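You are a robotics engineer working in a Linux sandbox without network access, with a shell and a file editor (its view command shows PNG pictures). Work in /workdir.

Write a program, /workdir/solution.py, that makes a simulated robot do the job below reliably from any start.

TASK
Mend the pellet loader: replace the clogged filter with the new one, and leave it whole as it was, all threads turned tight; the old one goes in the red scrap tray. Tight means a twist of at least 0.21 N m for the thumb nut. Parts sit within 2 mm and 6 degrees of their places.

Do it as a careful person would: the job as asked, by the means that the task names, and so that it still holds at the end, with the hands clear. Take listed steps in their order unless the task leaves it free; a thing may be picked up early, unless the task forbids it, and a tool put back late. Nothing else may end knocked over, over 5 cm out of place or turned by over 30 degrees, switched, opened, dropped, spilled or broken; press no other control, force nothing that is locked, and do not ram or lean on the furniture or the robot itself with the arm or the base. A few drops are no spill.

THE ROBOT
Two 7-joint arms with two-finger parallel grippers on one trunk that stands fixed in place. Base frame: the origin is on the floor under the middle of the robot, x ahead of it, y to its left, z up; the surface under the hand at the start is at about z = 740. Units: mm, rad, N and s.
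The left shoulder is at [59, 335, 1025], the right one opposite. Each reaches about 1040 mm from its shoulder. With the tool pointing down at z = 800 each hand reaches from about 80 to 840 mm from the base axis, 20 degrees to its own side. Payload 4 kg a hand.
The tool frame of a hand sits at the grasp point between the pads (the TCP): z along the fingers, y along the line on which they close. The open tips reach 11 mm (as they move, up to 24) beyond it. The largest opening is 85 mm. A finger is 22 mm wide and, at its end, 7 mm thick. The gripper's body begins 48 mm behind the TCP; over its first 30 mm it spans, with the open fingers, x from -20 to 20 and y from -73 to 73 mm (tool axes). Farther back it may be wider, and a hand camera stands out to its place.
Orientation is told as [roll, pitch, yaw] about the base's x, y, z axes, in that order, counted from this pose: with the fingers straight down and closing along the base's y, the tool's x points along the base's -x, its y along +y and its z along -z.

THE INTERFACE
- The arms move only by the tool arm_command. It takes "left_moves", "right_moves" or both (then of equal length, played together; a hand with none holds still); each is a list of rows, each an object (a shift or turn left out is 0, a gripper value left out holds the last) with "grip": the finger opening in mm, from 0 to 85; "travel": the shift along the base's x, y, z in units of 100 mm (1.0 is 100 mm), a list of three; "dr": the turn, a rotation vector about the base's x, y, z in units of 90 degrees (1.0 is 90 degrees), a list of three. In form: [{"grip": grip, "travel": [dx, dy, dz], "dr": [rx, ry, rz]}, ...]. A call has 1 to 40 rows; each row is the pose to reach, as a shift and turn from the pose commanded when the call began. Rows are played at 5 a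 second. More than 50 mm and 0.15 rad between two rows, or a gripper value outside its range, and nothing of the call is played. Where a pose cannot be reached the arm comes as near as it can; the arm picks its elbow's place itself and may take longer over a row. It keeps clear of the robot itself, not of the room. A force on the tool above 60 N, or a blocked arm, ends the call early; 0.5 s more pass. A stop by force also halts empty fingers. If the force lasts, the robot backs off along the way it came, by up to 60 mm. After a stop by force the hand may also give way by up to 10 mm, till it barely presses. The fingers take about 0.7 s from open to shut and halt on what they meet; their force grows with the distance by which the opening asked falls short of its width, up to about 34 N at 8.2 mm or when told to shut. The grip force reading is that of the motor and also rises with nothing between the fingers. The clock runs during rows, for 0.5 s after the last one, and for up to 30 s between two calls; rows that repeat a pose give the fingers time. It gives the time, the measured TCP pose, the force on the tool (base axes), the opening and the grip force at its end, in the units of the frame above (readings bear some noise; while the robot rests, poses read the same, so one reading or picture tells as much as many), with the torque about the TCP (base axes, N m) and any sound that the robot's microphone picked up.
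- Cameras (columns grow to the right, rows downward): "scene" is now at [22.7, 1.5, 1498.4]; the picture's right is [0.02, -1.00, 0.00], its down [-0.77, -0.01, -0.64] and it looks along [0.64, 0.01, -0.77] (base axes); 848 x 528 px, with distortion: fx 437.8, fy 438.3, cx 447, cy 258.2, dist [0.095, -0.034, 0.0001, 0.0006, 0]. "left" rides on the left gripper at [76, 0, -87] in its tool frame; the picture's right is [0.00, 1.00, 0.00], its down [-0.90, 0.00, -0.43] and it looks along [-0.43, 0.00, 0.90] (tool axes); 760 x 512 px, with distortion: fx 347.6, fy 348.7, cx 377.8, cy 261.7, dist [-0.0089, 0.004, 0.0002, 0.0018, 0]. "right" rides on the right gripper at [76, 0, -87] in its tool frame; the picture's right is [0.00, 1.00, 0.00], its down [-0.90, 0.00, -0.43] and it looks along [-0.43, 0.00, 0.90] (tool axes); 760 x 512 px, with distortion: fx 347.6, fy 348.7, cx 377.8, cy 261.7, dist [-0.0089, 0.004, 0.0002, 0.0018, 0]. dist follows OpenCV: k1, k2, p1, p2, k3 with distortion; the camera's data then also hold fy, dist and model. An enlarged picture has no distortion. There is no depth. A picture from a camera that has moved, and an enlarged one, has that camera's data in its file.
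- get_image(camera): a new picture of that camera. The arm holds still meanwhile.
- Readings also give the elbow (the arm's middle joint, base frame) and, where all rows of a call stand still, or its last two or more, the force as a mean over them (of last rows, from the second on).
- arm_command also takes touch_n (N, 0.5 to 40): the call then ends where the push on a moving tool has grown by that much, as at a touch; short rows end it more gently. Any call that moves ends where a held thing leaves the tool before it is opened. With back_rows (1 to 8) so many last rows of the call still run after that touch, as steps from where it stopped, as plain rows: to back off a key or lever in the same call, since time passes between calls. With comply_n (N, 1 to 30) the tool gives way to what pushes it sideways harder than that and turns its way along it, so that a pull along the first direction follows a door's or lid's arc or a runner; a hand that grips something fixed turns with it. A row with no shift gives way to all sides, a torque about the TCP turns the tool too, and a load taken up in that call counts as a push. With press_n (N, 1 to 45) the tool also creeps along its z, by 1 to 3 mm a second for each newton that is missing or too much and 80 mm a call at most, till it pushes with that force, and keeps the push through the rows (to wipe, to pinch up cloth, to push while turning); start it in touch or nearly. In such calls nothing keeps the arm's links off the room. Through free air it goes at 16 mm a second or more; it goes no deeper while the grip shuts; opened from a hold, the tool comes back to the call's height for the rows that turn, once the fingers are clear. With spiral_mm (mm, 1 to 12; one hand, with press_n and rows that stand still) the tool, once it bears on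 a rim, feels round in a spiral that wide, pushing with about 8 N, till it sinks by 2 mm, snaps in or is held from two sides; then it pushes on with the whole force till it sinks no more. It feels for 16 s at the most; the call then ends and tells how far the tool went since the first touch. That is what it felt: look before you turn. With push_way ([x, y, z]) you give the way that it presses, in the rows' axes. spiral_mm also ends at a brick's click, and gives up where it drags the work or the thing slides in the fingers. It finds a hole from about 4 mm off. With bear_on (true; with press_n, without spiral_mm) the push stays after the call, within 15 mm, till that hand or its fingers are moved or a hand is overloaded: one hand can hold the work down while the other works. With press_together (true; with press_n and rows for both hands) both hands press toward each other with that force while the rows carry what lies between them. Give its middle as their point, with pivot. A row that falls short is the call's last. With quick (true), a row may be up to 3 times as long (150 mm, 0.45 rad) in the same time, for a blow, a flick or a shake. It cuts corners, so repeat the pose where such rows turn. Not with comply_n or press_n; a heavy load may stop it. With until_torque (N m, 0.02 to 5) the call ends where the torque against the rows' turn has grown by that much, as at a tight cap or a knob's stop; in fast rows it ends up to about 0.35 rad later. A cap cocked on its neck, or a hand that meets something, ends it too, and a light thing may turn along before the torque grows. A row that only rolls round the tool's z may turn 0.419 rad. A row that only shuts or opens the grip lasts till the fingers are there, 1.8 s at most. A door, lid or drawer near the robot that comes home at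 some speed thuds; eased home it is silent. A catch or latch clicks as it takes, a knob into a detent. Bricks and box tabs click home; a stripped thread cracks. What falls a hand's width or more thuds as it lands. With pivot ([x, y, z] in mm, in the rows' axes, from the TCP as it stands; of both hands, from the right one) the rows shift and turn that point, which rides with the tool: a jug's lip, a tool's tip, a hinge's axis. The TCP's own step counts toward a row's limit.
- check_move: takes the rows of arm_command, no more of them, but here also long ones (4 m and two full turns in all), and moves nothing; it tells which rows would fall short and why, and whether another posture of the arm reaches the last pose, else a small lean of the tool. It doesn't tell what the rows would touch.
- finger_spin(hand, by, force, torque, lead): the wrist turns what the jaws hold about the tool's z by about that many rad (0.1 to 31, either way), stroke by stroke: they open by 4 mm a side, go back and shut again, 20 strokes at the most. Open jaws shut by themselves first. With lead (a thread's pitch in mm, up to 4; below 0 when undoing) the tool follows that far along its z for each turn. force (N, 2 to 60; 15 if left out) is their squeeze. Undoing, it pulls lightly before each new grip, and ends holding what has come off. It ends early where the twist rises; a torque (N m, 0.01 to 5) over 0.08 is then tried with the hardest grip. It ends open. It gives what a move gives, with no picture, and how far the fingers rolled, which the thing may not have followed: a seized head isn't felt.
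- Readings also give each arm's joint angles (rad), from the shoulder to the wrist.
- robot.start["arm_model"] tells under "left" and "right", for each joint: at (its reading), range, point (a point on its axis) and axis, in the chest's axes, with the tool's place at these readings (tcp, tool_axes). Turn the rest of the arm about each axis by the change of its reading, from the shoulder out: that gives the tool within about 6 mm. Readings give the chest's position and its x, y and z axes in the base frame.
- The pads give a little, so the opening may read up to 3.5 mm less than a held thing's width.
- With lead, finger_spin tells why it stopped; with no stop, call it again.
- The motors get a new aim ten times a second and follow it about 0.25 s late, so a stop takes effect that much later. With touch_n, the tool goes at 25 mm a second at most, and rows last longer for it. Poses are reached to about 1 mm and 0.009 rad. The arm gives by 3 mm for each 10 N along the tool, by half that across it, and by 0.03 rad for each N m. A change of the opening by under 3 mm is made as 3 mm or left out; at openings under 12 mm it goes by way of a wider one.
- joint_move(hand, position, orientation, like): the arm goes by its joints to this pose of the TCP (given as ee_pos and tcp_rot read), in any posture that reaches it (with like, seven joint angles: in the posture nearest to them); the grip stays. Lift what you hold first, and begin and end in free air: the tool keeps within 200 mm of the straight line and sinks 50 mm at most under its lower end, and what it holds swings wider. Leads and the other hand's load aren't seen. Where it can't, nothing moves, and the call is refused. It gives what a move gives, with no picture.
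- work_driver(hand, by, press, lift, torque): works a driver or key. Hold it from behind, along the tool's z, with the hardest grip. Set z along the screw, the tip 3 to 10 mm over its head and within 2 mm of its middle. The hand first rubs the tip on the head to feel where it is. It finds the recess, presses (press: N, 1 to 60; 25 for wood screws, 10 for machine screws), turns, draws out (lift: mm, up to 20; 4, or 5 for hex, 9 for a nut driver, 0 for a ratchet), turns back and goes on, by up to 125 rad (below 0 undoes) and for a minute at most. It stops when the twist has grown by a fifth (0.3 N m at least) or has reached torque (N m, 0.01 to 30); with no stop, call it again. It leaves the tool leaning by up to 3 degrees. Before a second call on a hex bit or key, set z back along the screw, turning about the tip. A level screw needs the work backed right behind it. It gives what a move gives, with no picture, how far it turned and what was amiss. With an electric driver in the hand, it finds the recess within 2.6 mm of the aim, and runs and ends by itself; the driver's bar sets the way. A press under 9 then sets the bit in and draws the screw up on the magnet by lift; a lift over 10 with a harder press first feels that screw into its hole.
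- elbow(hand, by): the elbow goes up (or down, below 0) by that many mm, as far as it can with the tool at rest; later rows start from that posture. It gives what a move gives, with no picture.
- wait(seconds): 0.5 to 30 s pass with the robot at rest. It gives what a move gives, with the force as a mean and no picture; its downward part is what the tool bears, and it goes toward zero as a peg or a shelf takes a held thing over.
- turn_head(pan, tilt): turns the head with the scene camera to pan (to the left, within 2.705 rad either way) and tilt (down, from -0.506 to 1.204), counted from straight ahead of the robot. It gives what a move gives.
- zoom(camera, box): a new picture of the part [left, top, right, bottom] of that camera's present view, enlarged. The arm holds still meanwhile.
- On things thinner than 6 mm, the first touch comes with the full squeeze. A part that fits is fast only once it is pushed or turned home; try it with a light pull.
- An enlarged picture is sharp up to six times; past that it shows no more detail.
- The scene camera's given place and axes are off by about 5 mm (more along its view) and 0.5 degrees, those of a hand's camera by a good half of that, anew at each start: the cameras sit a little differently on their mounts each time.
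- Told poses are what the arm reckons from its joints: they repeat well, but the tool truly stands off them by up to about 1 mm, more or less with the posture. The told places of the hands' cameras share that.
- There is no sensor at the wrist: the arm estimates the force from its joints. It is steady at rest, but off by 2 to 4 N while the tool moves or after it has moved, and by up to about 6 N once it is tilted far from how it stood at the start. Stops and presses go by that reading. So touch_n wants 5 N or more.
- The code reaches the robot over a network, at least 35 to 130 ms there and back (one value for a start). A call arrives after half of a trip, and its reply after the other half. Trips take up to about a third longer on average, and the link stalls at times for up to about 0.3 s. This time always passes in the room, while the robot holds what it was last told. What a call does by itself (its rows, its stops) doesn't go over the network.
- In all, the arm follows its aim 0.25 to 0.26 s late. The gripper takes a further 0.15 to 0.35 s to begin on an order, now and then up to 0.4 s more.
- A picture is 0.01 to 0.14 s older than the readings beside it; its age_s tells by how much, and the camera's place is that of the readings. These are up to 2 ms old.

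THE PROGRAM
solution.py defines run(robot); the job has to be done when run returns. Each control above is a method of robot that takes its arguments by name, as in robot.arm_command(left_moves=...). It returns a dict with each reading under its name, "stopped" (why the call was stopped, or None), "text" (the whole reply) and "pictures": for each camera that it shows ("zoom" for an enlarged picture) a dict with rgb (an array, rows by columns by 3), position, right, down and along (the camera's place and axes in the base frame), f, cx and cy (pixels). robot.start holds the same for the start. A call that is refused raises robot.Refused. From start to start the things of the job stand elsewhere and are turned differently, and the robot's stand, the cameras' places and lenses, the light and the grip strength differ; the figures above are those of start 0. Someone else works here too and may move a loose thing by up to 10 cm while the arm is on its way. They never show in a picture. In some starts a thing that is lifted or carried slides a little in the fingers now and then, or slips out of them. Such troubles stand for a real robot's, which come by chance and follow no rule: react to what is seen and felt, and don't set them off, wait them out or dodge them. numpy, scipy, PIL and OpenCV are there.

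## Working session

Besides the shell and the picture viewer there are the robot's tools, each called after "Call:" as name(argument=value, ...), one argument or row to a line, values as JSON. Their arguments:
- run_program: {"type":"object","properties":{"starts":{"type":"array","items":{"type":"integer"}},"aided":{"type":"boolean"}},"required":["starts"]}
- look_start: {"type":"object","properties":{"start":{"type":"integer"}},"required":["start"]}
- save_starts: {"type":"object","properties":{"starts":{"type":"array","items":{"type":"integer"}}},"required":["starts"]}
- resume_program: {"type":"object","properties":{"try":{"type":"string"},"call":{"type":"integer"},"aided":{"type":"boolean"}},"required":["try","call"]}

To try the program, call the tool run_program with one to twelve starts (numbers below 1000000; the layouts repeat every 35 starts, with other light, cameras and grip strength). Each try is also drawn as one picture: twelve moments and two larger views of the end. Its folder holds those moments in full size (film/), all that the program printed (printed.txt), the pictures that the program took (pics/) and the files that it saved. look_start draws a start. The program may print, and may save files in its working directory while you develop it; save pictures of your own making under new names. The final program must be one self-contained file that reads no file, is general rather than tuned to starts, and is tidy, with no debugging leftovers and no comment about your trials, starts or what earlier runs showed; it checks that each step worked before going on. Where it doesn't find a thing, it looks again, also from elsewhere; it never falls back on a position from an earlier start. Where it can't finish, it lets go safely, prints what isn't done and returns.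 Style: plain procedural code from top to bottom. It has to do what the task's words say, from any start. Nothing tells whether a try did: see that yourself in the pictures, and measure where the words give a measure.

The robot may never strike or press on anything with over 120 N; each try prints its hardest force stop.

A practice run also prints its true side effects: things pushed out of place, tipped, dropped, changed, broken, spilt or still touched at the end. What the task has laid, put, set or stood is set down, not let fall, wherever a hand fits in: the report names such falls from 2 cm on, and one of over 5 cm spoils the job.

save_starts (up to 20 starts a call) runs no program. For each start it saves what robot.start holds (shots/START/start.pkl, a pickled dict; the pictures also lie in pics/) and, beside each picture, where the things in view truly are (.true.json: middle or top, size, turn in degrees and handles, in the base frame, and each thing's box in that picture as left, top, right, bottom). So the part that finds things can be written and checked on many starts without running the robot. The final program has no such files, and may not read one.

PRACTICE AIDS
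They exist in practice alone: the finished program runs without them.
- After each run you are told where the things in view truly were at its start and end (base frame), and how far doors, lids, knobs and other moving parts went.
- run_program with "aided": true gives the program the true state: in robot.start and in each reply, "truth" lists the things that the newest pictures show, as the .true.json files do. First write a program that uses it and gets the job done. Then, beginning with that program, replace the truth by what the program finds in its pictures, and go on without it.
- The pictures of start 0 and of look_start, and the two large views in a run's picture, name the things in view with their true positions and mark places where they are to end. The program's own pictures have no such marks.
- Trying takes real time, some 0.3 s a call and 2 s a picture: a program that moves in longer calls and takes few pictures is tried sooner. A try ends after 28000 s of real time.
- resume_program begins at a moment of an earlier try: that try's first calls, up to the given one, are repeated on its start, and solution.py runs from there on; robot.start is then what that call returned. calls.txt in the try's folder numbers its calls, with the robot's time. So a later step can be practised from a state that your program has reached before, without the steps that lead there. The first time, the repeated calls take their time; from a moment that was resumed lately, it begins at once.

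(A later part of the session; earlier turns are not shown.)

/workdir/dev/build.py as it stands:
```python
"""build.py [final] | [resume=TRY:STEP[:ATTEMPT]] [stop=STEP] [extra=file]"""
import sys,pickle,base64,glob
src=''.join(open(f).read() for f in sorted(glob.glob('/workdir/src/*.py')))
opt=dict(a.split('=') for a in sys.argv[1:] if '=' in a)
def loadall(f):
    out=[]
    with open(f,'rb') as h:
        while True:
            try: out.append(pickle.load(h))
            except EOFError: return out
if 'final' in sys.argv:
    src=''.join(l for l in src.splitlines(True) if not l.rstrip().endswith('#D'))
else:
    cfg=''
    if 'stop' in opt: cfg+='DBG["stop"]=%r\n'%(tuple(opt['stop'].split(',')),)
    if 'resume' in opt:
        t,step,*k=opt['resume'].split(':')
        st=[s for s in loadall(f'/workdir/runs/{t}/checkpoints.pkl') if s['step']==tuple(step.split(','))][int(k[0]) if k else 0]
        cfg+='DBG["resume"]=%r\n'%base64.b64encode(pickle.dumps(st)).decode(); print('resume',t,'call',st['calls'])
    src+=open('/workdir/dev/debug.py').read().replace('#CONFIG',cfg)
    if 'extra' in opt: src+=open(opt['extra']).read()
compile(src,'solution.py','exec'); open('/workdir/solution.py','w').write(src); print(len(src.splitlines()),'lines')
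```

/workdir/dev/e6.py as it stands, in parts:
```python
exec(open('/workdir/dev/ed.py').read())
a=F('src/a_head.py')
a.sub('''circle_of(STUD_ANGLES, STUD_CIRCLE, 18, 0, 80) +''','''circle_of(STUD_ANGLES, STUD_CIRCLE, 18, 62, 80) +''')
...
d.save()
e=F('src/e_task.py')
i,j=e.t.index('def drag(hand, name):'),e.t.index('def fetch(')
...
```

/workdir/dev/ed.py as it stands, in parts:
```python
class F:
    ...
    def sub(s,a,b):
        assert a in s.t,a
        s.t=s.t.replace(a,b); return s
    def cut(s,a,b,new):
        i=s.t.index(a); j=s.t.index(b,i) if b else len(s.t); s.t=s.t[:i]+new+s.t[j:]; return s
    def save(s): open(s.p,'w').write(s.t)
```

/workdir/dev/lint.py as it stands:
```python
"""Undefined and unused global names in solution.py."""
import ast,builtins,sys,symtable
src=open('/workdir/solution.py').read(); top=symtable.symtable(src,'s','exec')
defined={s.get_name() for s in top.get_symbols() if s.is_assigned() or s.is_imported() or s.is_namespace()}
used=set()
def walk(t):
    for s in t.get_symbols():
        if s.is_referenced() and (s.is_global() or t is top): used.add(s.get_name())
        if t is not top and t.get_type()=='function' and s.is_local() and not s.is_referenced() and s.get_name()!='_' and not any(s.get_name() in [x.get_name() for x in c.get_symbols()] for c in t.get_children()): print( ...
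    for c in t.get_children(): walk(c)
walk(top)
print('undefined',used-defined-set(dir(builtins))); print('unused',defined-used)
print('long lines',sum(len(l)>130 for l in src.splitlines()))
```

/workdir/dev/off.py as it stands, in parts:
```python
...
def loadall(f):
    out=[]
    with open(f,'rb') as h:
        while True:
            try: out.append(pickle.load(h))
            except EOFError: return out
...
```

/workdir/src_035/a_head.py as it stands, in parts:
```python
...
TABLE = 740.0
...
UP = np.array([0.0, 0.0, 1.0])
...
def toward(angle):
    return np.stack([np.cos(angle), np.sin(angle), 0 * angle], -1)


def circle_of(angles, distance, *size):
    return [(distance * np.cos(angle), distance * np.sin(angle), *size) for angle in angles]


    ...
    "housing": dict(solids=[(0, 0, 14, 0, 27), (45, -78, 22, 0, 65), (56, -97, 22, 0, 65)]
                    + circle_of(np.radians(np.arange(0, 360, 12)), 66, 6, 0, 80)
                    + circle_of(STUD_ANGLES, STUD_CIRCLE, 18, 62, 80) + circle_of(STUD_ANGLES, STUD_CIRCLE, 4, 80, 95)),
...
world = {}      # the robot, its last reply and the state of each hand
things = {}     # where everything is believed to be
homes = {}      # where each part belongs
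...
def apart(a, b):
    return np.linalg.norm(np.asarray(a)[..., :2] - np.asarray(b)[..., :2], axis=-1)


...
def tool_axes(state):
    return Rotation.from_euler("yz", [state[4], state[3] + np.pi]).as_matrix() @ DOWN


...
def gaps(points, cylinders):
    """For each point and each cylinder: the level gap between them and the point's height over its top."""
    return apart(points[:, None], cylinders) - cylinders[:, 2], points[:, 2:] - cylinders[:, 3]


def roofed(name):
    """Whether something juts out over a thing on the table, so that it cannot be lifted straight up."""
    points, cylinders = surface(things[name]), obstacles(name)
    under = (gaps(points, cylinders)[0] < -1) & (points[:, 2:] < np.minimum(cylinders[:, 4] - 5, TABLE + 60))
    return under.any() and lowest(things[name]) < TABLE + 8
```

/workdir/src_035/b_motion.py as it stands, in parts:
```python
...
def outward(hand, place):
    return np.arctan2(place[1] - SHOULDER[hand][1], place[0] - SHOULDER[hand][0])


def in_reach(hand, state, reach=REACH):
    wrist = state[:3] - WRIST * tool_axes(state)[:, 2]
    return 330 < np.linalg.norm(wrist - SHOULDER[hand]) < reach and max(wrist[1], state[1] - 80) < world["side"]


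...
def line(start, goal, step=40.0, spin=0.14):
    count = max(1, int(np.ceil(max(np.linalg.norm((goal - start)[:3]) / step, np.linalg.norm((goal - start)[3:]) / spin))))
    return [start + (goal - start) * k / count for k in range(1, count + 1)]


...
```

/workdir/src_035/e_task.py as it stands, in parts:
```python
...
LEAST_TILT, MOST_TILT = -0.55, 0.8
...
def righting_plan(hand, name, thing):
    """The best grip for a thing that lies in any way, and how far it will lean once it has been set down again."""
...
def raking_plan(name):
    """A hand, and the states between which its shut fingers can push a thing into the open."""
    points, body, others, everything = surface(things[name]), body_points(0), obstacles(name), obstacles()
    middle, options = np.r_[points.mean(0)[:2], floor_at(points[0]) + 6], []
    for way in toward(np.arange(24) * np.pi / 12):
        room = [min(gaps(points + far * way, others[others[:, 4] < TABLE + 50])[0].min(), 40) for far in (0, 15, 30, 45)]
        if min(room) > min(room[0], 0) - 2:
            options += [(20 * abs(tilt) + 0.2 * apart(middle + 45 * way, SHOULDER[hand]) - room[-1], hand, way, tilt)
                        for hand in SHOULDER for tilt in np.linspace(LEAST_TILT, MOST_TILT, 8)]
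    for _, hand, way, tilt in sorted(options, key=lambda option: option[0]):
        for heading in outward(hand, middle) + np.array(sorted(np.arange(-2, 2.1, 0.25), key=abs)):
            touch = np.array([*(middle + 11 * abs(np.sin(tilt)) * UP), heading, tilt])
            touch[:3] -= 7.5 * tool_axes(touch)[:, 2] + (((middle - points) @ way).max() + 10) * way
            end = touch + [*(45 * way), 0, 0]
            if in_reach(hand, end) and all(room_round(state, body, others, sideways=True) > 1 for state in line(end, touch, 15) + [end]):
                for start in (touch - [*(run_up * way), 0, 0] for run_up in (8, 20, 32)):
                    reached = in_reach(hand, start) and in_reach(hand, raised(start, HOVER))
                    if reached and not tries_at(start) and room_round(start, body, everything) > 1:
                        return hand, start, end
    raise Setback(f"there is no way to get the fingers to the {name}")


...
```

View /workdir/pics/m.png

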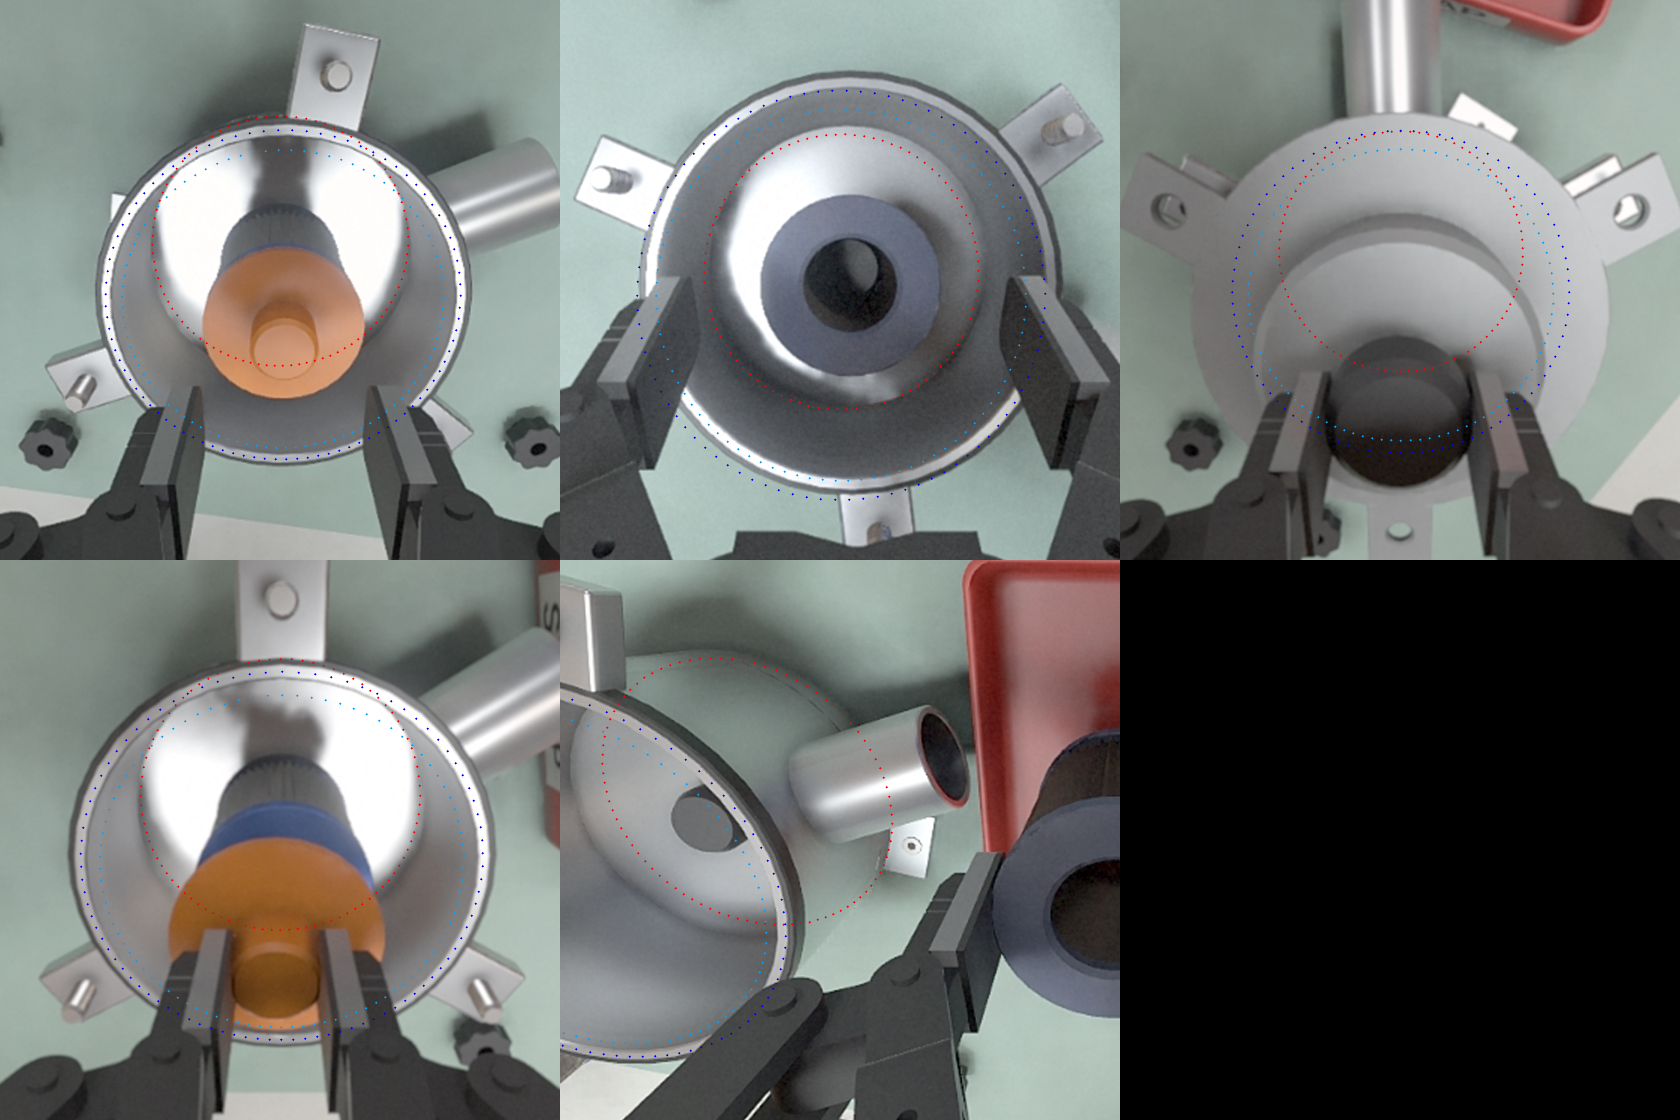

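```bash
cd /workdir && cat dev/ed.py | head -20 && python3 - <<'E'
import sys; sys.path.insert(0,'dev')
from ed import F
f=F('src/a_head.py'); f.sub("circle_of(np.radians(np.arange(0, 360, 12)), 66, 6, 0, 80)","circle_of(np.radians(np.arange(0, 360, 8)), 63, 3.5, 0, 80)"); f.save()
E
cat > dev/t42.py <<'E'
exec(open('/workdir/dev/off.py').read())
C=loadall('/workdir/runs/041_start155/checkpoints.pkl')
world.update(tried=[],blocked=[],side=600)
for c in C[1:5]:
    things.clear(); things.update(c['things']); homes.update(c['homes'])
    t=things['nut 3']; print(c['step'],t['at'],t['rot'][:,2],roofed('nut 3'))
    t0=time.time()
    print('  L',righting_plan('left','nut 3',t),'R',righting_plan('right','nut 3',t),time.time()-t0); t0=time.time()
    try: print('  rake',raking_plan('nut 3'),time.time()-t0)
    except Setback as e: print(e,time.time()-t0)
E
python3 dev/t42.py
```

```text
class F:
    def __init__(s,p): s.p='/workdir/'+p; s.t=open(s.p).read()
    def sub(s,a,b):
        assert a in s.t,a
        s.t=s.t.replace(a,b); return s
    def cut(s,a,b,new):
        i=s.t.index(a); j=s.t.index(b,i) if b else len(s.t); s.t=s.t[:i]+new+s.t[j:]; return s
    def save(s): open(s.p,'w').write(s.t)
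('fasten', 'nut 3') [622.06  36.45 746.76] [-0.27 -0.7   0.66] True
  L ((np.float64(1.206959845605257), np.float64(0.6200000000000001), array([ 0.,  0., 13.]), 29.5), 0) R ((np.float64(1.2069598456052568), np.float64(0.6200000000000001), array([ 0.,  0., 13.]), 29.5), 0) 0.3279571533203125
  rake ('right', array([661.9 ,  15.17, 759.12,   1.32,   0.8 ]), array([599.12,  32.  , 759.12,   1.32,   0.8 ])) 19.426066637039185
('fasten', 'nut 3') [620.65  36.93 746.76] [-0.23 -0.71  0.66] True
  L ((np.float64(-1.883342848986009), np.float64(-0.55), array([ 0.,  0., 13.]), 29.5), 0) R ((np.float64(1.2582498046037844), np.float64(0.6200000000000001), array([ 0.,  0., 13.]), 29.5), 0) 0.3361053466796875
  rake ('left', array([656.14,   4.71, 759.12,   1.01,   0.8 ]), array([599.85,  37.21, 759.12,   1.01,   0.8 ])) 12.734089612960815
('fasten', 'nut 3') [601.39  58.2  746.76] [-0.75 -0.    0.66] True
  L (None, inf) R (None, inf) 0.1995680332183838
  rake ('left', array([573.99,  86.43, 759.12,   0.53,   0.8 ]), array([600.49,  40.54, 759.12,   0.53,   0.8 ])) 12.735007047653198
('empty_hands',) [601.57  58.35 746.76] [-0.75 -0.01  0.66] True
  L (None, inf) R (None, inf) 0.2089390754699707
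  rake ('left', array([574.19,  86.5 , 759.12,   0.53,   0.8 ]), array([600.69,  40.6 , 759.12,   0.53,   0.8 ])) 15.967639207839966
```

```bash
cd /workdir && sed -n '/^def drag/,/^def fetch/p' src_031/e_task.py; timeout 500 python3 dev/t37.py
```

```text
def drag(hand, name):
    """Draws a thing that the fingers cannot get round into the open, with their shut tips pressed on its top."""
    thing, body, cylinders, best = things[name], body_points(0), obstacles(name), (np.inf, None, None)
    top = np.r_[on_axis(thing, PARTS[thing["kind"]]["height"] / 2)[:2], bounds(thing)[:, 3].max()]
    for heading in outward(hand, top) + np.arange(-2, 2.1, 0.25):
        for tilt in np.linspace(0, MOST_TILT, 5):
            start = np.array([*(top + 11 * np.sin(tilt) * UP), heading, tilt])
            start[:3] -= 7.5 * tool_axes(start)[:, 2]
            for way in 50 * toward(np.arange(12) * np.pi / 6):
                states = [start, *line(start, start + [*way, 0, 0], 25)]
                if all(in_reach(hand, raised(state, 20)) and room_round(state, body, cylinders) > 1 for state in states):
                    cost = 10 * tilt + 0.1 * apart(top + way, SHOULDER[hand]) - min(gaps((top + way)[None], cylinders)[0].min(), 70)
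                    best = min(best, (cost, start, states[-1]), key=lambda option: option[0])
    _, start, end = best
    log("DRAG", name, best)  #D
    things[name] = dict(thing, lost=True)
    if start is None:
        raise Setback(f"there is no way to get the fingers to the {name}")
    use(hand)
    travel(hand, raised(start, HOVER), 0)
    move(hand, raised(start, -5), 10)
    move(hand, raised(end, -5), 6)
    move(hand, raised(end, HOVER), 25)


def fetch(hand, name, target=None, tilts=TILTS):
660 0 False
  up 88  0^-- 20^-- 40:l0.4>-30 60:P 80:P 100^l-0.4>165 120^l0.6>180 140^l0.4>74 160:P 180:P 200:P 220^r0.4>-74 240^r0.8>180 260^r0.8>165 280:-- 320:-- 340^-- | 11s
  side 100  0^-- 20:l-0.6>-59 40:l0.4>135 60:L 80:L 100:l-0.2>165 120^l0.4>-165 140:l0.2>90 160:L 180:L 200:L 220:r0.2>-90 240^r0.4>165 260:r0.8>180 280:-- 320:-- 340:-- | 9s
710 100 False
  up 88  0^-- 20^-- 40:l-0.6>-30 60:l0.6>135 80:P 100^l-0.4>165 120^l0.6>180 140^l0.4>74 160:P 180:P 200:P 220^r0.4>-74 240^r0.6>-60 260^r0.8>165 280:-- 320:-- 340^-- | 9s
  side 100  0^-- 20:l0.8>-44 40:l0.6>135 60:L 80:L 100:l-0.2>165 120^l0.4>180 140:l0.2>90 160:L 180:L 200:L 220:r0.2>-90 240^r0.4>165 260:r0.4>165 280:-- 320:-- 340:-- | 11s
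660 200 True
  up 88  0^-- 20^-- 40:L 60:P 80:P 100^l-0.4>165 120^l0.8>180 140^l0.4>75 160:P 180:P 200:P 220^l0.4>-75 240^l0.6>165 260^l0.8>165 280:-- 320:-- 340^-- | 13s
  side 100  0^-- 20:l-0.6>-60 40:L 60:L 80:L 100:l-0.2>165 120^l0.4>180 140:l0.2>74 160:L 180:L 200:L 220:l0.4>135 240^l0.4>165 260:l0.4>165 280:-- 320:-- 340:-- | 10s
```

```bash
cd /workdir && diff -r src src_035; ls /tmp/bash_jobs.*/ 2>/dev/null | wc -l; pgrep -af "dev/t" | head
```

```text
diff -r src/a_head.py src_035/a_head.py
67c67
<                     + circle_of(np.radians(np.arange(0, 360, 8)), 63, 3.5, 0, 80)
---
>                     + circle_of(np.radians(np.arange(0, 360, 12)), 66, 6, 0, 80)
3
```

```bash
cd /workdir && python3 - <<'E'
import sys; sys.path.insert(0,'dev')
from ed import F
f=F('src/e_task.py')
f.cut("    for way in toward(np.arange(24) * np.pi / 12):\n        room =","            if in_reach(hand, end) and all(",'''    low = others[others[:, 4] < TABLE + 50]
    for way in toward(np.arange(24) * np.pi / 12):
        for far in (45, 90):
            room = [gaps(points + gone * way, low)[0].min() for gone in range(0, far + 1, 15)]
            if min(room) > min(room[0], 0) - 2:
                gain = min(gaps(points + far * way, others)[0].min(), 30)
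                options += [(20 * abs(tilt) + 0.2 * apart(middle + far * way, SHOULDER[hand]) - 2 * gain, hand, way, far, tilt)
                            for hand in SHOULDER for tilt in np.linspace(LEAST_TILT, MOST_TILT, 8)]
    for _, hand, way, far, tilt in sorted(options, key=lambda option: option[0]):
        for heading in outward(hand, middle) + np.array(sorted(np.arange(-2, 2.1, 0.25), key=abs)):
            touch = np.array([*(middle + 11 * abs(np.sin(tilt)) * UP), heading, tilt])
            touch[:3] -= 7.5 * tool_axes(touch)[:, 2] + (((middle - points) @ way).max() + 10) * way
            end = touch + [*(far * way), 0, 0]
''')
f.sub("for state in line(end, touch, 15) + [end]):","for state in [touch] + line(touch, end, 15)):")
f.save()
E
python3 dev/t42.py; timeout 500 python3 dev/t37.py
```

```text
('fasten', 'nut 3') [622.06  36.45 746.76] [-0.27 -0.7   0.66] True
  L ((np.float64(1.206959845605257), np.float64(0.6200000000000001), array([ 0.,  0., 13.]), 29.5), 0) R ((np.float64(1.2069598456052568), np.float64(0.6200000000000001), array([ 0.,  0., 13.]), 29.5), 0) 0.23444128036499023
  rake ('left', array([657.01,   4.5 , 759.12,   1.01,   0.8 ]), array([561.74,  59.5 , 759.12,   1.01,   0.8 ])) 4.7380266189575195
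('fasten', 'nut 3') [620.65  36.93 746.76] [-0.23 -0.71  0.66] True
  L ((np.float64(-1.883342848986009), np.float64(-0.55), array([ 0.,  0., 13.]), 29.5), 0) R ((np.float64(1.2582498046037844), np.float64(0.6200000000000001), array([ 0.,  0., 13.]), 29.5), 0) 0.2271406650543213
  rake ('left', array([656.14,   4.71, 759.12,   1.01,   0.8 ]), array([560.88,  59.71, 759.12,   1.01,   0.8 ])) 4.7292585372924805
('fasten', 'nut 3') [601.39  58.2  746.76] [-0.75 -0.    0.66] True
  L (None, inf) R (None, inf) 0.19777727127075195
  rake ('right', array([574.27,  86.01, 759.12,   0.63,   0.8 ]), array([623.27,   1.13, 759.12,   0.63,   0.8 ])) 19.717317819595337
('empty_hands',) [601.57  58.35 746.76] [-0.75 -0.01  0.66] True
  L (None, inf) R (None, inf) 0.18334031105041504
  rake ('left', array([574.19,  86.5 , 759.12,   0.53,   0.8 ]), array([623.19,   1.63, 759.12,   0.53,   0.8 ])) 21.70277762413025
660 0 False
  up 88  0^-- 20^-- 40:l-0.6>135 60:P 80:P 100^l-0.4>165 120^l0.6>180 140^r0.4>-120 160:P 180:P 200:P 220^l0.4>120 240^r0.6>165 260^r0.8>164 280:-- 320:-- 340^-- | 21s
  side 100  0^-- 20:l0.8>134 40:l0.4>135 60:L 80:L 100:l-0.2>164 120^l-0.6>180 140:l0.2>90 160:L 180:L 200:L 220:r0.2>-90 240^r-0.6>180 260:r0.4>165 280:-- 320:-- 340:-- | 16s
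710 100 False
  up 88  0^-- 20^-- 40:l0.8>135 60:l0.6>135 80:P 100^l-0.4>165 120^l0.6>180 140^l0.4>-120 160:P 180:P 200:P 220^l0.4>120 240^l0.8>150 260^r0.8>165 280:-- 320:-- 340^-- | 15s
  side 100  0^-- 20:l0.8>-44 40:l0.6>135 60:L 80:L 100:l-0.2>165 120^l0.4>180 140:l0.2>90 160:L 180:L 200:L 220:l0.2>120 240^l0.4>135 260:r0.4>165 280:-- 320:-- 340:-- | 12s
660 200 True
  up 88  0^-- 20^-- 40:L 60:P 80:P 100^l-0.4>165 120^l-0.6>-165 140^l0.4>-120 160:P 180:P 200:P 220^l0.4>120 240^l-0.6>149 260^l0.8>165 280:-- 320:-- 340^-- | 24s
  side 100  0^-- 20:l0.8>-45 40:L 60:L 80:L 100:l0.2>180 120^l0.4>180 140:l0.6>-135 160:L 180:L 200:L 220:l0.4>134 240^l-0.4>149 260:l0.4>165 280:-- 320:-- 340:-- | 19s
```

```bash
cd /workdir && echo 'DBG["most"]=9; DBG["tries"]=5' > dev/patient.py && python3 dev/build.py "resume=031_start155:fasten,nut 3:1" extra=dev/patient.py
```

```text
resume 031_start155 call 382
1746 lines
```

Call:
resume_program(
  try="031_start155",
  call=382,
  aided=true,
)

```text
start 155: the program ran to its end; ended at 1064 s after 147 calls; force stops 0; side effects: none; picture: runs/042_start155/film.png
truly, at the start (base frame, mm): new filter middle [607.0, -86.0, 776.0], turned 168.0 degrees; housing lid middle [673.0, 100.0, 851.0], turned -90.0 degrees; thumb nut middle [740.0, 100.0, 834.0], turned -90.0 degrees; thumb nut middle [620.0, 170.0, 834.0], turned -90.0 degrees; thumb nut middle [620.0, 31.0, 834.0], turned -90.0 degrees; red scrap tray top [700.0, -230.0, 744.0], turned -90.0 degrees; scrap tray middle [700.0, -230.0, 757.0], turned -90.0 degrees
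truly, at the end (base frame, mm): housing lid middle [673.0, 100.0, 851.0], turned -90.0 degrees; thumb nut middle [740.0, 100.0, 834.0], turned -124.0 degrees; thumb nut middle [620.0, 170.0, 834.0], turned -167.0 degrees; thumb nut middle [620.0, 31.0, 834.0], turned -116.0 degrees; clogged filter middle [700.0, -230.0, 780.0], turned -117.0 degrees; red scrap tray top [700.0, -230.0, 744.0], turned -90.0 degrees
The new filter is in, the loader is closed and tight, and the clogged filter is in the tray.
```

```bash
cd /workdir; grep -v "pose\|patches\|truth \[\]\|  sight" runs/042_start155/log.txt | cut -c1-200 | awk '!/SEARCH/ || $NF>0.3' | head -60; python3 dev/build.py "resume=031_start152:fasten,nut 2:1" extra=dev/patient.py
```

```text
 632.1 #383 STEP fasten ('nut 3',) 0
 642.0 #392 SEARCH nut 3 [619.38  26.8  752.  ] [618.04  28.39 749.  ] 0.000 0.403
 642.0 #392 RAKE nut 3 left [662.96  -3.49 759.12   0.75   0.8 ] [557.3   57.51 759.12   0.75   0.8 ]
 679.3 #394 raked [-0.62 -0.71  0.01  0.   -0.  ] [-0.6  1.8 -0.6]
 692.7 #404 SEARCH nut 3 [585.04  70.39 752.  ] [587.97  68.76 752.7 ] 48.701 0.490
 692.7 #404 RAKE nut 3 right [575.67 100.6  759.12   0.39   0.8 ] [601.03   5.93 759.12   0.39   0.8 ]
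 736.2 #408 raked [-0.74  1.71  5.33 -0.    0.02] [-7.1  2.7  8.7]
 753.4 #419 SEARCH nut 3 [624.76  12.2  752.  ] [627.66  11.79 752.7 ] 48.701 0.375
 785.6 #425   truth [('housing lid', [673.0, 100.0, 851.0], 820.0, -90.0, 0)] hand [679.5   98.82 950.21  -0.35   0.4 ]
 820.9 #435 SEARCH nut 3 [318.03 -14.13 896.  ] [304.37  -9.68 885.57] 136.286 0.338
 859.3 #443 SEARCH nut 3 [626.03  14.87 752.  ] [626.08  16.04 752.7 ] 48.701 0.484
 859.3 #443 RAKE nut 3 left [654.38  -3.2  758.44   1.     0.61] [569.51  45.8  758.44   1.     0.61]
 880.8 #445 raked [-0.68 -1.53 -0.38  0.   -0.  ] [ 0.2  0.8 -2.4]
 894.2 #455 SEARCH nut 3 [589.71  64.82 752.  ] [587.6   65.08 749.  ] 0.000 0.492
 894.2 #455 RAKE nut 3 left [598.4    6.78 759.12   0.78   0.8 ] [566.82 124.62 759.12   0.78   0.8 ]
 924.9 #457 raked [-1.17 -1.06  0.12  0.   -0.  ] [-0.5  0.3  0.7]
 937.8 #467 SEARCH nut 3 [581.6  137.08 760.  ] [582.41 139.03 749.  ] 0.000 0.599
 937.8 #467 RIGHTING nut 3 right None
 937.8 #467 RAKE nut 3 left [579.43  82.08 757.29   0.15   0.41] [579.43 204.08 757.29   0.15   0.41]
 962.9 #469 raked [-0.07 -1.25  0.92  0.    0.  ] [-2.7 -0.1 -0.6]
 975.0 #479 SEARCH nut 3 [585.41 226.03 752.  ] [586.52 226.18 749.  ] 0.000 0.649
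 987.4 #481   truth [('thumb nut', [586.0, 226.0, 749.0], 740.0, -175.0, 0)] hand [586.1  225.54 798.3   -0.49  -0.  ]
 987.4 #481 seen nut 3 [586.47 225.49 740.  ] -0.300 0.673
 989.8 #483   truth [('thumb nut', [586.0, 226.0, 749.0], 740.0, -175.0, 0)] hand [586.2  224.74 753.1   -0.49  -0.  ]
 989.8 #483 between nut 3 [-0.14 -0.14  0.  ] [-0.26 -0.76  0.1   0.   -0.  ] -1.006 0.672
 996.6 #487   truth [('thumb nut', [619.0, 29.0, 854.0], 845.0, -86.0, 1)] hand [620.    29.8  858.8    1.05   0.  ]
 996.6 #487 hold nut 3 [-1.77 -0.46 -0.3 ] [ 0.   -0.01  0.  ] [np.float64(0.73), np.float64(0.72)] [619.39  27.78 844.9 ]
 998.9 #489 try nut 3 [0. 0. 0.] [-0.27 -0.58 -2.98] [-2.1  1.8  2.6]
1002.7 #491 pull nut 3 [-0.02  2.33  6.82] -0.000 [-3.7  4.5 -7.2]
1038.1 #505   truth [('thumb nut', [620.0, 31.0, 834.0], 825.0, -105.0, 0)] hand [619.86  29.83 839.3    1.05  -0.01]
1038.1 #505 rise nut 3 0 [-0.02 -0.2   0.11] 0.616
1051.9 #520 tighten nut 3 -0.142 [0.19 0.19 0.17 0.13 0.35 0.3  0.48 0.5  0.57] -0.093
1051.9 #521   truth [('thumb nut', [620.0, 31.0, 834.0], 825.0, -116.0, 0)] hand [619.91  29.4  838.1   -0.28  -0.01]
1053.0 #522 STEP check_scrap ('old filter',) 0
1060.5 #526 tray [ 699.66 -229.13  740.29] 1.575 0.682
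1060.5 #526 STEP empty_hands () 0
1060.5 #526 STEP use ('left',) 0
1064.3 #528 STEP use ('right',) 0
1064.3 #529 END
resume 031_start152 call 358
1746 lines
```

```bash
cd /workdir && rm -rf src_035 && cp -r src src_043 && python3 dev/build.py extra=dev/patient.py && python3 dev/lint.py 2>&1 | tail -5
```

```text
1745 lines
unused local keep p
unused local genexpr .0
undefined set()
unused {'run'}
long lines 16
```

Call:
run_program(
  starts=[206,203,208,15,373,434,353,306,367,317,426,347],
  aided=true,
)

```text
start 206: the program ran to its end; ended at 622 s after 389 calls; force stops 0; side effects: none; picture: runs/043_start206/film.png
truly, at the start (base frame, mm): new filter middle [556.0, -79.0, 776.0], turned 56.0 degrees; housing lid middle [723.0, 150.0, 851.0], turned -90.0 degrees; thumb nut middle [790.0, 150.0, 834.0], turned -90.0 degrees; thumb nut middle [670.0, 220.0, 834.0], turned -90.0 degrees; thumb nut middle [670.0, 81.0, 834.0], turned -90.0 degrees; red scrap tray top [750.0, -180.0, 744.0], turned -90.0 degrees
truly, at the end (base frame, mm): housing lid middle [723.0, 151.0, 851.0], turned -90.0 degrees; thumb nut middle [790.0, 150.0, 834.0], turned -117.0 degrees; thumb nut middle [670.0, 220.0, 834.0], turned 76.0 degrees; thumb nut middle [670.0, 81.0, 834.0], turned -99.0 degrees; clogged filter middle [751.0, -180.0, 780.0], turned -115.0 degrees; red scrap tray top [750.0, -180.0, 744.0], turned -90.0 degrees
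The new filter is in, the loader is closed and tight, and the clogged filter is in the tray.

start 203: the program ran to its end; ended at 610 s after 375 calls; force stops 0; side effects: none; picture: runs/043_start203/film.png
truly, at the start (base frame, mm): new filter middle [565.0, 51.0, 776.0], turned 130.0 degrees; housing lid middle [723.0, 100.0, 851.0], turned -90.0 degrees; thumb nut middle [790.0, 100.0, 834.0], turned -90.0 degrees; thumb nut middle [670.0, 169.0, 834.0], turned -90.0 degrees; thumb nut middle [670.0, 31.0, 834.0], turned -90.0 degrees; red scrap tray top [750.0, -230.0, 744.0], turned -90.0 degrees
truly, at the end (base frame, mm): housing lid middle [723.0, 99.0, 851.0], turned -90.0 degrees; thumb nut middle [790.0, 100.0, 834.0], turned -98.0 degrees; thumb nut middle [670.0, 169.0, 834.0], turned 136.0 degrees; thumb nut middle [670.0, 31.0, 834.0], turned -153.0 degrees; clogged filter middle [748.0, -231.0, 780.0], turned -117.0 degrees; red scrap tray top [750.0, -230.0, 744.0], turned -90.0 degrees
The new filter is in, the loader is closed and tight, and the clogged filter is in the tray.

start 208: the program ran to its end; ended at 669 s after 404 calls; force stops 0; side effects: none; picture: runs/043_start208/film.png
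truly, at the start (base frame, mm): new filter middle [549.0, 128.0, 776.0], turned -52.0 degrees; housing lid middle [673.0, 0.0, 851.0], turned -90.0 degrees; thumb nut middle [740.0, 0.0, 834.0], turned -90.0 degrees; thumb nut middle [620.0, 69.0, 834.0], turned -90.0 degrees; thumb nut middle [620.0, -69.0, 834.0], turned -90.0 degrees; red scrap tray top [700.0, -330.0, 744.0], turned -90.0 degrees
truly, at the end (base frame, mm): housing lid middle [673.0, -1.0, 851.0], turned -90.0 degrees; thumb nut middle [740.0, 0.0, 834.0], turned -81.0 degrees; thumb nut middle [620.0, 69.0, 834.0], turned -168.0 degrees; thumb nut middle [620.0, -69.0, 834.0], turned -114.0 degrees; clogged filter middle [698.0, -329.0, 780.0], turned -119.0 degrees; red scrap tray top [700.0, -330.0, 744.0], turned -90.0 degrees; scrap tray middle [700.0, -330.0, 757.0], turned -90.0 degrees
The new filter is in, the loader is closed and tight, and the clogged filter is in the tray.

start 15: the program ran to its end; ended at 628 s after 408 calls; force stops 0; side effects: none; picture: runs/043_start15/film.png
truly, at the start (base frame, mm): new filter middle [607.0, -86.0, 776.0], turned 168.0 degrees; housing lid middle [673.0, 100.0, 851.0], turned -90.0 degrees; thumb nut middle [740.0, 100.0, 834.0], turned -90.0 degrees; thumb nut middle [620.0, 169.0, 834.0], turned -90.0 degrees; thumb nut middle [620.0, 31.0, 834.0], turned -90.0 degrees; red scrap tray top [700.0, -230.0, 744.0], turned -90.0 degrees
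truly, at the end (base frame, mm): housing lid middle [674.0, 100.0, 851.0], turned -90.0 degrees; thumb nut middle [740.0, 100.0, 834.0], turned -52.0 degrees; thumb nut middle [620.0, 169.0, 834.0], turned 164.0 degrees; thumb nut middle [620.0, 31.0, 834.0], turned -76.0 degrees; clogged filter middle [702.0, -227.0, 780.0], turned -117.0 degrees; red scrap tray top [700.0, -230.0, 744.0], turned -90.0 degrees
The new filter is in, the loader is closed and tight, and the clogged filter is in the tray.

start 373: the program ran to its end; ended at 621 s after 375 calls; force stops 0; side effects: none; picture: runs/043_start373/film.png
truly, at the start (base frame, mm): new filter middle [608.0, 221.0, 776.0], turned -174.0 degrees; housing lid middle [723.0, 150.0, 851.0], turned -90.0 degrees; thumb nut middle [790.0, 150.0, 834.0], turned -90.0 degrees; thumb nut middle [670.0, 220.0, 834.0], turned -90.0 degrees; thumb nut middle [670.0, 81.0, 834.0], turned -90.0 degrees; red scrap tray top [750.0, -180.0, 744.0], turned -90.0 degrees
truly, at the end (base frame, mm): housing lid middle [723.0, 150.0, 851.0], turned -90.0 degrees; thumb nut middle [790.0, 150.0, 834.0], turned 165.0 degrees; thumb nut middle [670.0, 220.0, 834.0], turned -103.0 degrees; thumb nut middle [670.0, 81.0, 834.0], turned -135.0 degrees; clogged filter middle [750.0, -180.0, 780.0], turned -114.0 degrees; red scrap tray top [750.0, -180.0, 744.0], turned -90.0 degrees
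The new filter is in, the loader is closed and tight, and the clogged filter is in the tray.

start 434: the program ran to its end; ended at 665 s after 401 calls; force stops 0; side effects: none; picture: runs/043_start434/film.png
truly, at the start (base frame, mm): new filter middle [714.0, -60.0, 776.0], turned 164.0 degrees; housing lid middle [673.0, 100.0, 851.0], turned -90.0 degrees; thumb nut middle [740.0, 100.0, 834.0], turned -90.0 degrees; thumb nut middle [620.0, 169.0, 834.0], turned -90.0 degrees; thumb nut middle [620.0, 31.0, 834.0], turned -90.0 degrees; red scrap tray top [700.0, -230.0, 744.0], turned -90.0 degrees; scrap tray middle [700.0, -230.0, 757.0], turned -90.0 degrees
truly, at the end (base frame, mm): housing lid middle [673.0, 99.0, 851.0], turned -90.0 degrees; thumb nut middle [740.0, 100.0, 834.0], turned -137.0 degrees; thumb nut middle [620.0, 169.0, 834.0], turned 165.0 degrees; thumb nut middle [620.0, 31.0, 834.0], turned -79.0 degrees; clogged filter middle [699.0, -228.0, 780.0], turned -116.0 degrees; red scrap tray top [700.0, -230.0, 744.0], turned -90.0 degrees
The new filter is in, the loader is closed and tight, and the clogged filter is in the tray.

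start 353: the program ran to its end; ended at 615 s after 389 calls; force stops 0; side effects: none; picture: runs/043_start353/film.png
truly, at the start (base frame, mm): new filter middle [599.0, -100.0, 776.0], turned -6.0 degrees; housing lid middle [673.0, 100.0, 851.0], turned -90.0 degrees; thumb nut middle [740.0, 100.0, 834.0], turned -90.0 degrees; thumb nut middle [620.0, 169.0, 834.0], turned -90.0 degrees; thumb nut middle [620.0, 31.0, 834.0], turned -90.0 degrees; red scrap tray top [700.0, -230.0, 744.0], turned -90.0 degrees
truly, at the end (base frame, mm): housing lid middle [673.0, 99.0, 851.0], turned -90.0 degrees; thumb nut middle [740.0, 100.0, 834.0], turned -56.0 degrees; thumb nut middle [620.0, 169.0, 834.0], turned 136.0 degrees; thumb nut middle [620.0, 31.0, 834.0], turned 106.0 degrees; clogged filter middle [701.0, -225.0, 780.0], turned -117.0 degrees; red scrap tray top [700.0, -230.0, 744.0], turned -90.0 degrees
The new filter is in, the loader is closed and tight, and the clogged filter is in the tray.

start 306: the program ran to its end; ended at 620 s after 371 calls; force stops 0; side effects: none; picture: runs/043_start306/film.png
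truly, at the start (base frame, mm): new filter middle [458.0, -93.0, 776.0], turned 57.0 degrees; housing lid middle [673.0, 100.0, 851.0], turned -90.0 degrees; thumb nut middle [740.0, 100.0, 834.0], turned -90.0 degrees; thumb nut middle [620.0, 169.0, 834.0], turned -90.0 degrees; thumb nut middle [620.0, 31.0, 834.0], turned -90.0 degrees; red scrap tray top [700.0, -230.0, 744.0], turned -90.0 degrees
truly, at the end (base frame, mm): housing lid middle [673.0, 99.0, 851.0], turned -90.0 degrees; thumb nut middle [740.0, 100.0, 834.0], turned -130.0 degrees; thumb nut middle [620.0, 169.0, 834.0], turned 117.0 degrees; thumb nut middle [620.0, 31.0, 834.0], turned 8.0 degrees; clogged filter middle [701.0, -236.0, 780.0], turned -118.0 degrees; red scrap tray top [700.0, -230.0, 744.0], turned -90.0 degrees
The new filter is in, the loader is closed and tight, and the clogged filter is in the tray.

start 367: the program ran to its end; ended at 741 s after 430 calls; force stops 0; side effects: none; picture: runs/043_start367/film.png
truly, at the start (base frame, mm): new filter middle [576.0, -106.0, 776.0], turned 154.0 degrees; housing lid middle [673.0, 100.0, 851.0], turned -90.0 degrees; thumb nut middle [740.0, 100.0, 834.0], turned -90.0 degrees; thumb nut middle [620.0, 170.0, 834.0], turned -90.0 degrees; thumb nut middle [620.0, 31.0, 834.0], turned -90.0 degrees; red scrap tray top [729.0, -81.0, 744.0], turned 34.0 degrees; scrap tray middle [729.0, -81.0, 757.0], turned 34.0 degrees
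truly, at the end (base frame, mm): housing lid middle [674.0, 100.0, 851.0], turned -90.0 degrees; thumb nut middle [740.0, 100.0, 834.0], turned -69.0 degrees; thumb nut middle [620.0, 170.0, 834.0], turned 176.0 degrees; thumb nut middle [620.0, 31.0, 834.0], turned 109.0 degrees; clogged filter middle [734.0, -84.0, 780.0], turned -106.0 degrees; red scrap tray top [729.0, -81.0, 744.0], turned 34.0 degrees
install new filter: stopped in row 4 (left hand): the held thing left the tool; the commanded pose is now the measured one
install new filter: the new filter slipped out of the fingers
install lid: the lid slipped out of the fingers
The new filter is in, the loader is closed and tight, and the clogged filter is in the tray.

start 317: the program ran to its end; ended at 694 s after 409 calls; force stops 0; side effects: none; picture: runs/043_start317/film.png
truly, at the start (base frame, mm): new filter middle [543.0, -178.0, 776.0], turned 30.0 degrees; housing lid middle [673.0, 0.0, 851.0], turned -90.0 degrees; thumb nut middle [740.0, 0.0, 834.0], turned -90.0 degrees; thumb nut middle [620.0, 69.0, 834.0], turned -90.0 degrees; thumb nut middle [620.0, -69.0, 834.0], turned -90.0 degrees; red scrap tray top [668.0, -236.0, 744.0], turned -88.0 degrees
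truly, at the end (base frame, mm): housing lid middle [674.0, 0.0, 851.0], turned -90.0 degrees; thumb nut middle [740.0, 0.0, 834.0], turned -49.0 degrees; thumb nut middle [620.0, 69.0, 834.0], turned -103.0 degrees; thumb nut middle [620.0, -69.0, 834.0], turned 79.0 degrees; clogged filter middle [667.0, -237.0, 780.0], turned -110.0 degrees; red scrap tray top [668.0, -236.0, 744.0], turned -88.0 degrees; scrap tray middle [668.0, -236.0, 757.0], turned -88.0 degrees
remove lid: the lid slipped out of the fingers
The new filter is in, the loader is closed and tight, and the clogged filter is in the tray.

start 426: the program ran to its end; ended at 632 s after 379 calls; force stops 0; side effects: none; picture: runs/043_start426/film.png
truly, at the start (base frame, mm): new filter middle [692.0, 45.0, 776.0], turned 135.0 degrees; housing lid middle [673.0, 200.0, 851.0], turned -90.0 degrees; thumb nut middle [740.0, 200.0, 834.0], turned -90.0 degrees; thumb nut middle [620.0, 269.0, 834.0], turned -90.0 degrees; thumb nut middle [620.0, 131.0, 834.0], turned -90.0 degrees; red scrap tray top [700.0, -130.0, 744.0], turned -90.0 degrees; scrap tray middle [700.0, -130.0, 757.0], turned -90.0 degrees
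truly, at the end (base frame, mm): housing lid middle [672.0, 200.0, 851.0], turned -90.0 degrees; thumb nut middle [740.0, 200.0, 834.0], turned -109.0 degrees; thumb nut middle [620.0, 269.0, 834.0], turned 112.0 degrees; thumb nut middle [620.0, 131.0, 834.0], turned -12.0 degrees; clogged filter middle [700.0, -129.0, 780.0], turned -114.0 degrees; red scrap tray top [700.0, -130.0, 744.0], turned -90.0 degrees
The new filter is in, the loader is closed and tight, and the clogged filter is in the tray.

start 347: the program ran to its end; ended at 608 s after 359 calls; force stops 0; side effects: none; picture: runs/043_start347/film.png
truly, at the start (base frame, mm): new filter middle [732.0, 97.0, 776.0], turned -85.0 degrees; housing lid middle [673.0, 0.0, 851.0], turned -90.0 degrees; thumb nut middle [740.0, 0.0, 834.0], turned -90.0 degrees; thumb nut middle [620.0, 69.0, 834.0], turned -90.0 degrees; thumb nut middle [620.0, -69.0, 834.0], turned -90.0 degrees; red scrap tray top [531.0, -134.0, 744.0], turned -174.0 degrees; scrap tray middle [531.0, -134.0, 757.0], turned -174.0 degrees
truly, at the end (base frame, mm): housing lid middle [674.0, 0.0, 851.0], turned -90.0 degrees; thumb nut middle [740.0, 0.0, 834.0], turned -163.0 degrees; thumb nut middle [620.0, 69.0, 834.0], turned 174.0 degrees; thumb nut middle [620.0, -69.0, 834.0], turned 127.0 degrees; clogged filter middle [534.0, -134.0, 780.0], turned -97.0 degrees; red scrap tray top [531.0, -134.0, 744.0], turned -174.0 degrees; scrap tray middle [531.0, -134.0, 757.0], turned -174.0 degrees
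The new filter is in, the loader is closed and tight, and the clogged filter is in the tray.
```

```bash
cd /workdir; python3 dev/summ.py 043 2>&1 | cut -c1-260 | head -70
```

```text
== 043_start15
  37.9 #18 calibrated [ -1.57   0.83  -1.54   0.     0.     0.   661.2  100.43  -0.  ] [ -2.56   0.84  -1.49   0.     0.01   0.   661.22 100.46  -0.01] 0.492
   tight 0.44/0.40 n10 18° | 0.47/0.41 n26 23° | 0.59/0.50 n6 12°
== 043_start203
   tight 0.45/0.37 n7 21° | 0.57/0.49 n9 14° | 0.70/0.53 n11 15°
== 043_start206
   tight 0.54/0.40 n13 23° | 0.55/0.48 n10 18° | 0.71/0.64 n15 22°
== 043_start208
  40.0 #18 calibrated [  1.27   0.97  -1.75   0.     0.     0.   660.86   1.02  -0.  ] [  0.6    0.52  -1.66  -0.     0.     0.01 660.79   0.97  -0.01] 0.465
      truth [('thumb nut', [513.0, 20.0, 785.0], 776.0, -112.0, 0)] 
 210.5 #118 hold nut 2 [ 3.1   1.32 -0.38] [-0.    0.    0.18] [(0.65), (0.7)] [513.9   20.87 775.94]
 214.6 #120 set down [510.77  21.22 736.33] 736.312 0.134
      truth [('thumb nut', [533.0, -111.0, 785.0], 776.0, -3.0, 0)] 
 277.6 #156 hold nut 3 [ 2.98  0.73 -0.42] [ 0.   -0.   -0.28] [(0.65), (0.69)] [ 534.05 -109.93  775.19]
   tight 0.68/0.52 n10 26° | 0.61/0.57 n7 22° | 0.59/0.53 n16 22°
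== 043_start306
   tight 0.59/0.35 n6 10° | 0.57/0.55 n5 16° | 0.58/0.32 n7 7°
== 043_start317
  38.7 #18 calibrated [ -1.57  -0.56  -1.49   0.     0.     0.   661.05  -0.77  -0.  ] [ -1.5   -0.34  -1.35   0.    -0.     0.   661.11  -0.76  -0.  ] 0.450
 268.4 #151 TEXT ['stopped in row 5 (left hand): the held thing left the tool; the commanded pose is now the measured one'] [647.1   73.81 912.2   -0.51   0.11] [1.1 0.1 1.1] 0.0
 268.4 #151 STEP remove ('lid',) 1
 278.7 #161 SEARCH lid [676.94  25.84 880.  ] [672.97  25.25 862.83] 11.309 0.562
 278.7 #161 RIGHTING lid left ((-0.08756399954160388), (0.08000000000000007), array([ 0.,  0., 52.]), 34)
 316.2 #171 set down [610.82 256.36 741.87] 734.715 5.214
 328.1 #184 SEARCH lid [611.   260.14 792.  ] [611.01 260.51 771.5 ] 0.000 0.702
   tight 0.49/0.47 n7 20° | 0.55/0.54 n6 17° | 0.56/0.52 n3 9°
== 043_start347
   tight 0.82/0.62 n6 18° | 0.58/0.43 n6 16° | 0.58/0.46 n6 14°
== 043_start353
  37.8 #18 calibrated [  1.74  -2.53  -0.8    0.     0.     0.   660.12 100.89  -0.01] [  0.95  -2.25  -1.25   0.     0.     0.   660.17 100.95  -0.01] 0.491
   tight 0.62/0.58 n11 12° | 0.63/0.49 n9 18° | 0.48/0.47 n5 15°
== 043_start367
  38.7 #18 calibrated [ -0.65  -0.07   2.57   0.     0.     0.   659.12  99.96   0.  ] [ -1.36  -0.26   2.5   -0.     0.     0.   659.17  99.91   0.  ] 0.451
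      truth [('thumb nut', [529.0, -10.0, 789.0], 780.0, 39.0, 0)] 
 258.4 #144 hold nut 3 [-0.9  -0.65  3.76] [ 0.01 -0.07 -0.31] [(0.33), (0.75)] [528.42 -10.03 779.08]
 357.7 #203 TEXT ['stopped in row 4 (left hand): the held thing left the tool; the commanded pose is now the measured one'] [ 574.6  -105.79  882.2    -0.7    -0.  ] [ 0.3 -1.1  0.6] 35.0
 357.7 #203 STEP install ('new filter',) 1
 359.7 #204 STEP install ('new filter',) 2
 371.9 #215 SEARCH new filter [ 573.13 -138.3   752.  ] [ 541.79 -154.37  768.  ] 90.000 0.735
 371.9 #215 RIGHTING new filter left ((0.8918856165529372), (-0.55), array([ 0.,  0., 57.]), 55)
 403.4 #224 set down [ 543.4  -145.51  745.29] 739.259 12.444
 417.1 #237 SEARCH new filter [ 544.03 -147.84  776.  ] [ 540.21 -145.55  776.  ] 0.000 0.779
 481.2 #274 TEXT ['stopped in row 4 (left hand): the held thing left the tool; the commanded pose is now the measured one'] [470.14 100.73 851.1   -0.87   0.  ] [ 1.   0.8 -0.6] 0.0
 481.2 #274 STEP install ('lid',) 1
 491.9 #285 SEARCH lid [440.5   97.87 784.  ] [440.98  95.17 771.5 ] 0.000 0.595
 509.2 #287 seen lid [440.82  95.68 740.  ] -0.049 0.488
   tight 0.71/0.48 n6 13° | 0.46/0.34 n5 8° | 0.53/0.44 n4 4°
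== 043_start373
   tight 0.50/0.42 n9 15° | 0.47/0.45 n10 14° | 0.67/0.61 n7 4°
== 043_start426
   tight 0.39/0.32 n12 18° | 0.52/0.40 n10 17° | 0.48/0.46 n10 15°
== 043_start434
 386.2 #233 SEARCH lid [379.21 163.95 800.  ] [376.95 167.05 771.5 ] 0.000 0.681
   tight 0.47/0.39 n26 22° | 0.50/0.45 n9 18° | 0.32/0.29 n3 3°
{'calibrated ': '0.45-0.50', 'seen nut': '0.51-0.70', 'rise nut': '0.53-0.64', 'hold nut': '0.51-0.72', 'seen lid': '0.49-0.62', 'between lid': '0.57-0.66', 'hold lid': '0.63-0.70', 'seen cover': '0.70-0.76', 'between cover': '0.68-0.80', 'hold cover': '32.00-
```

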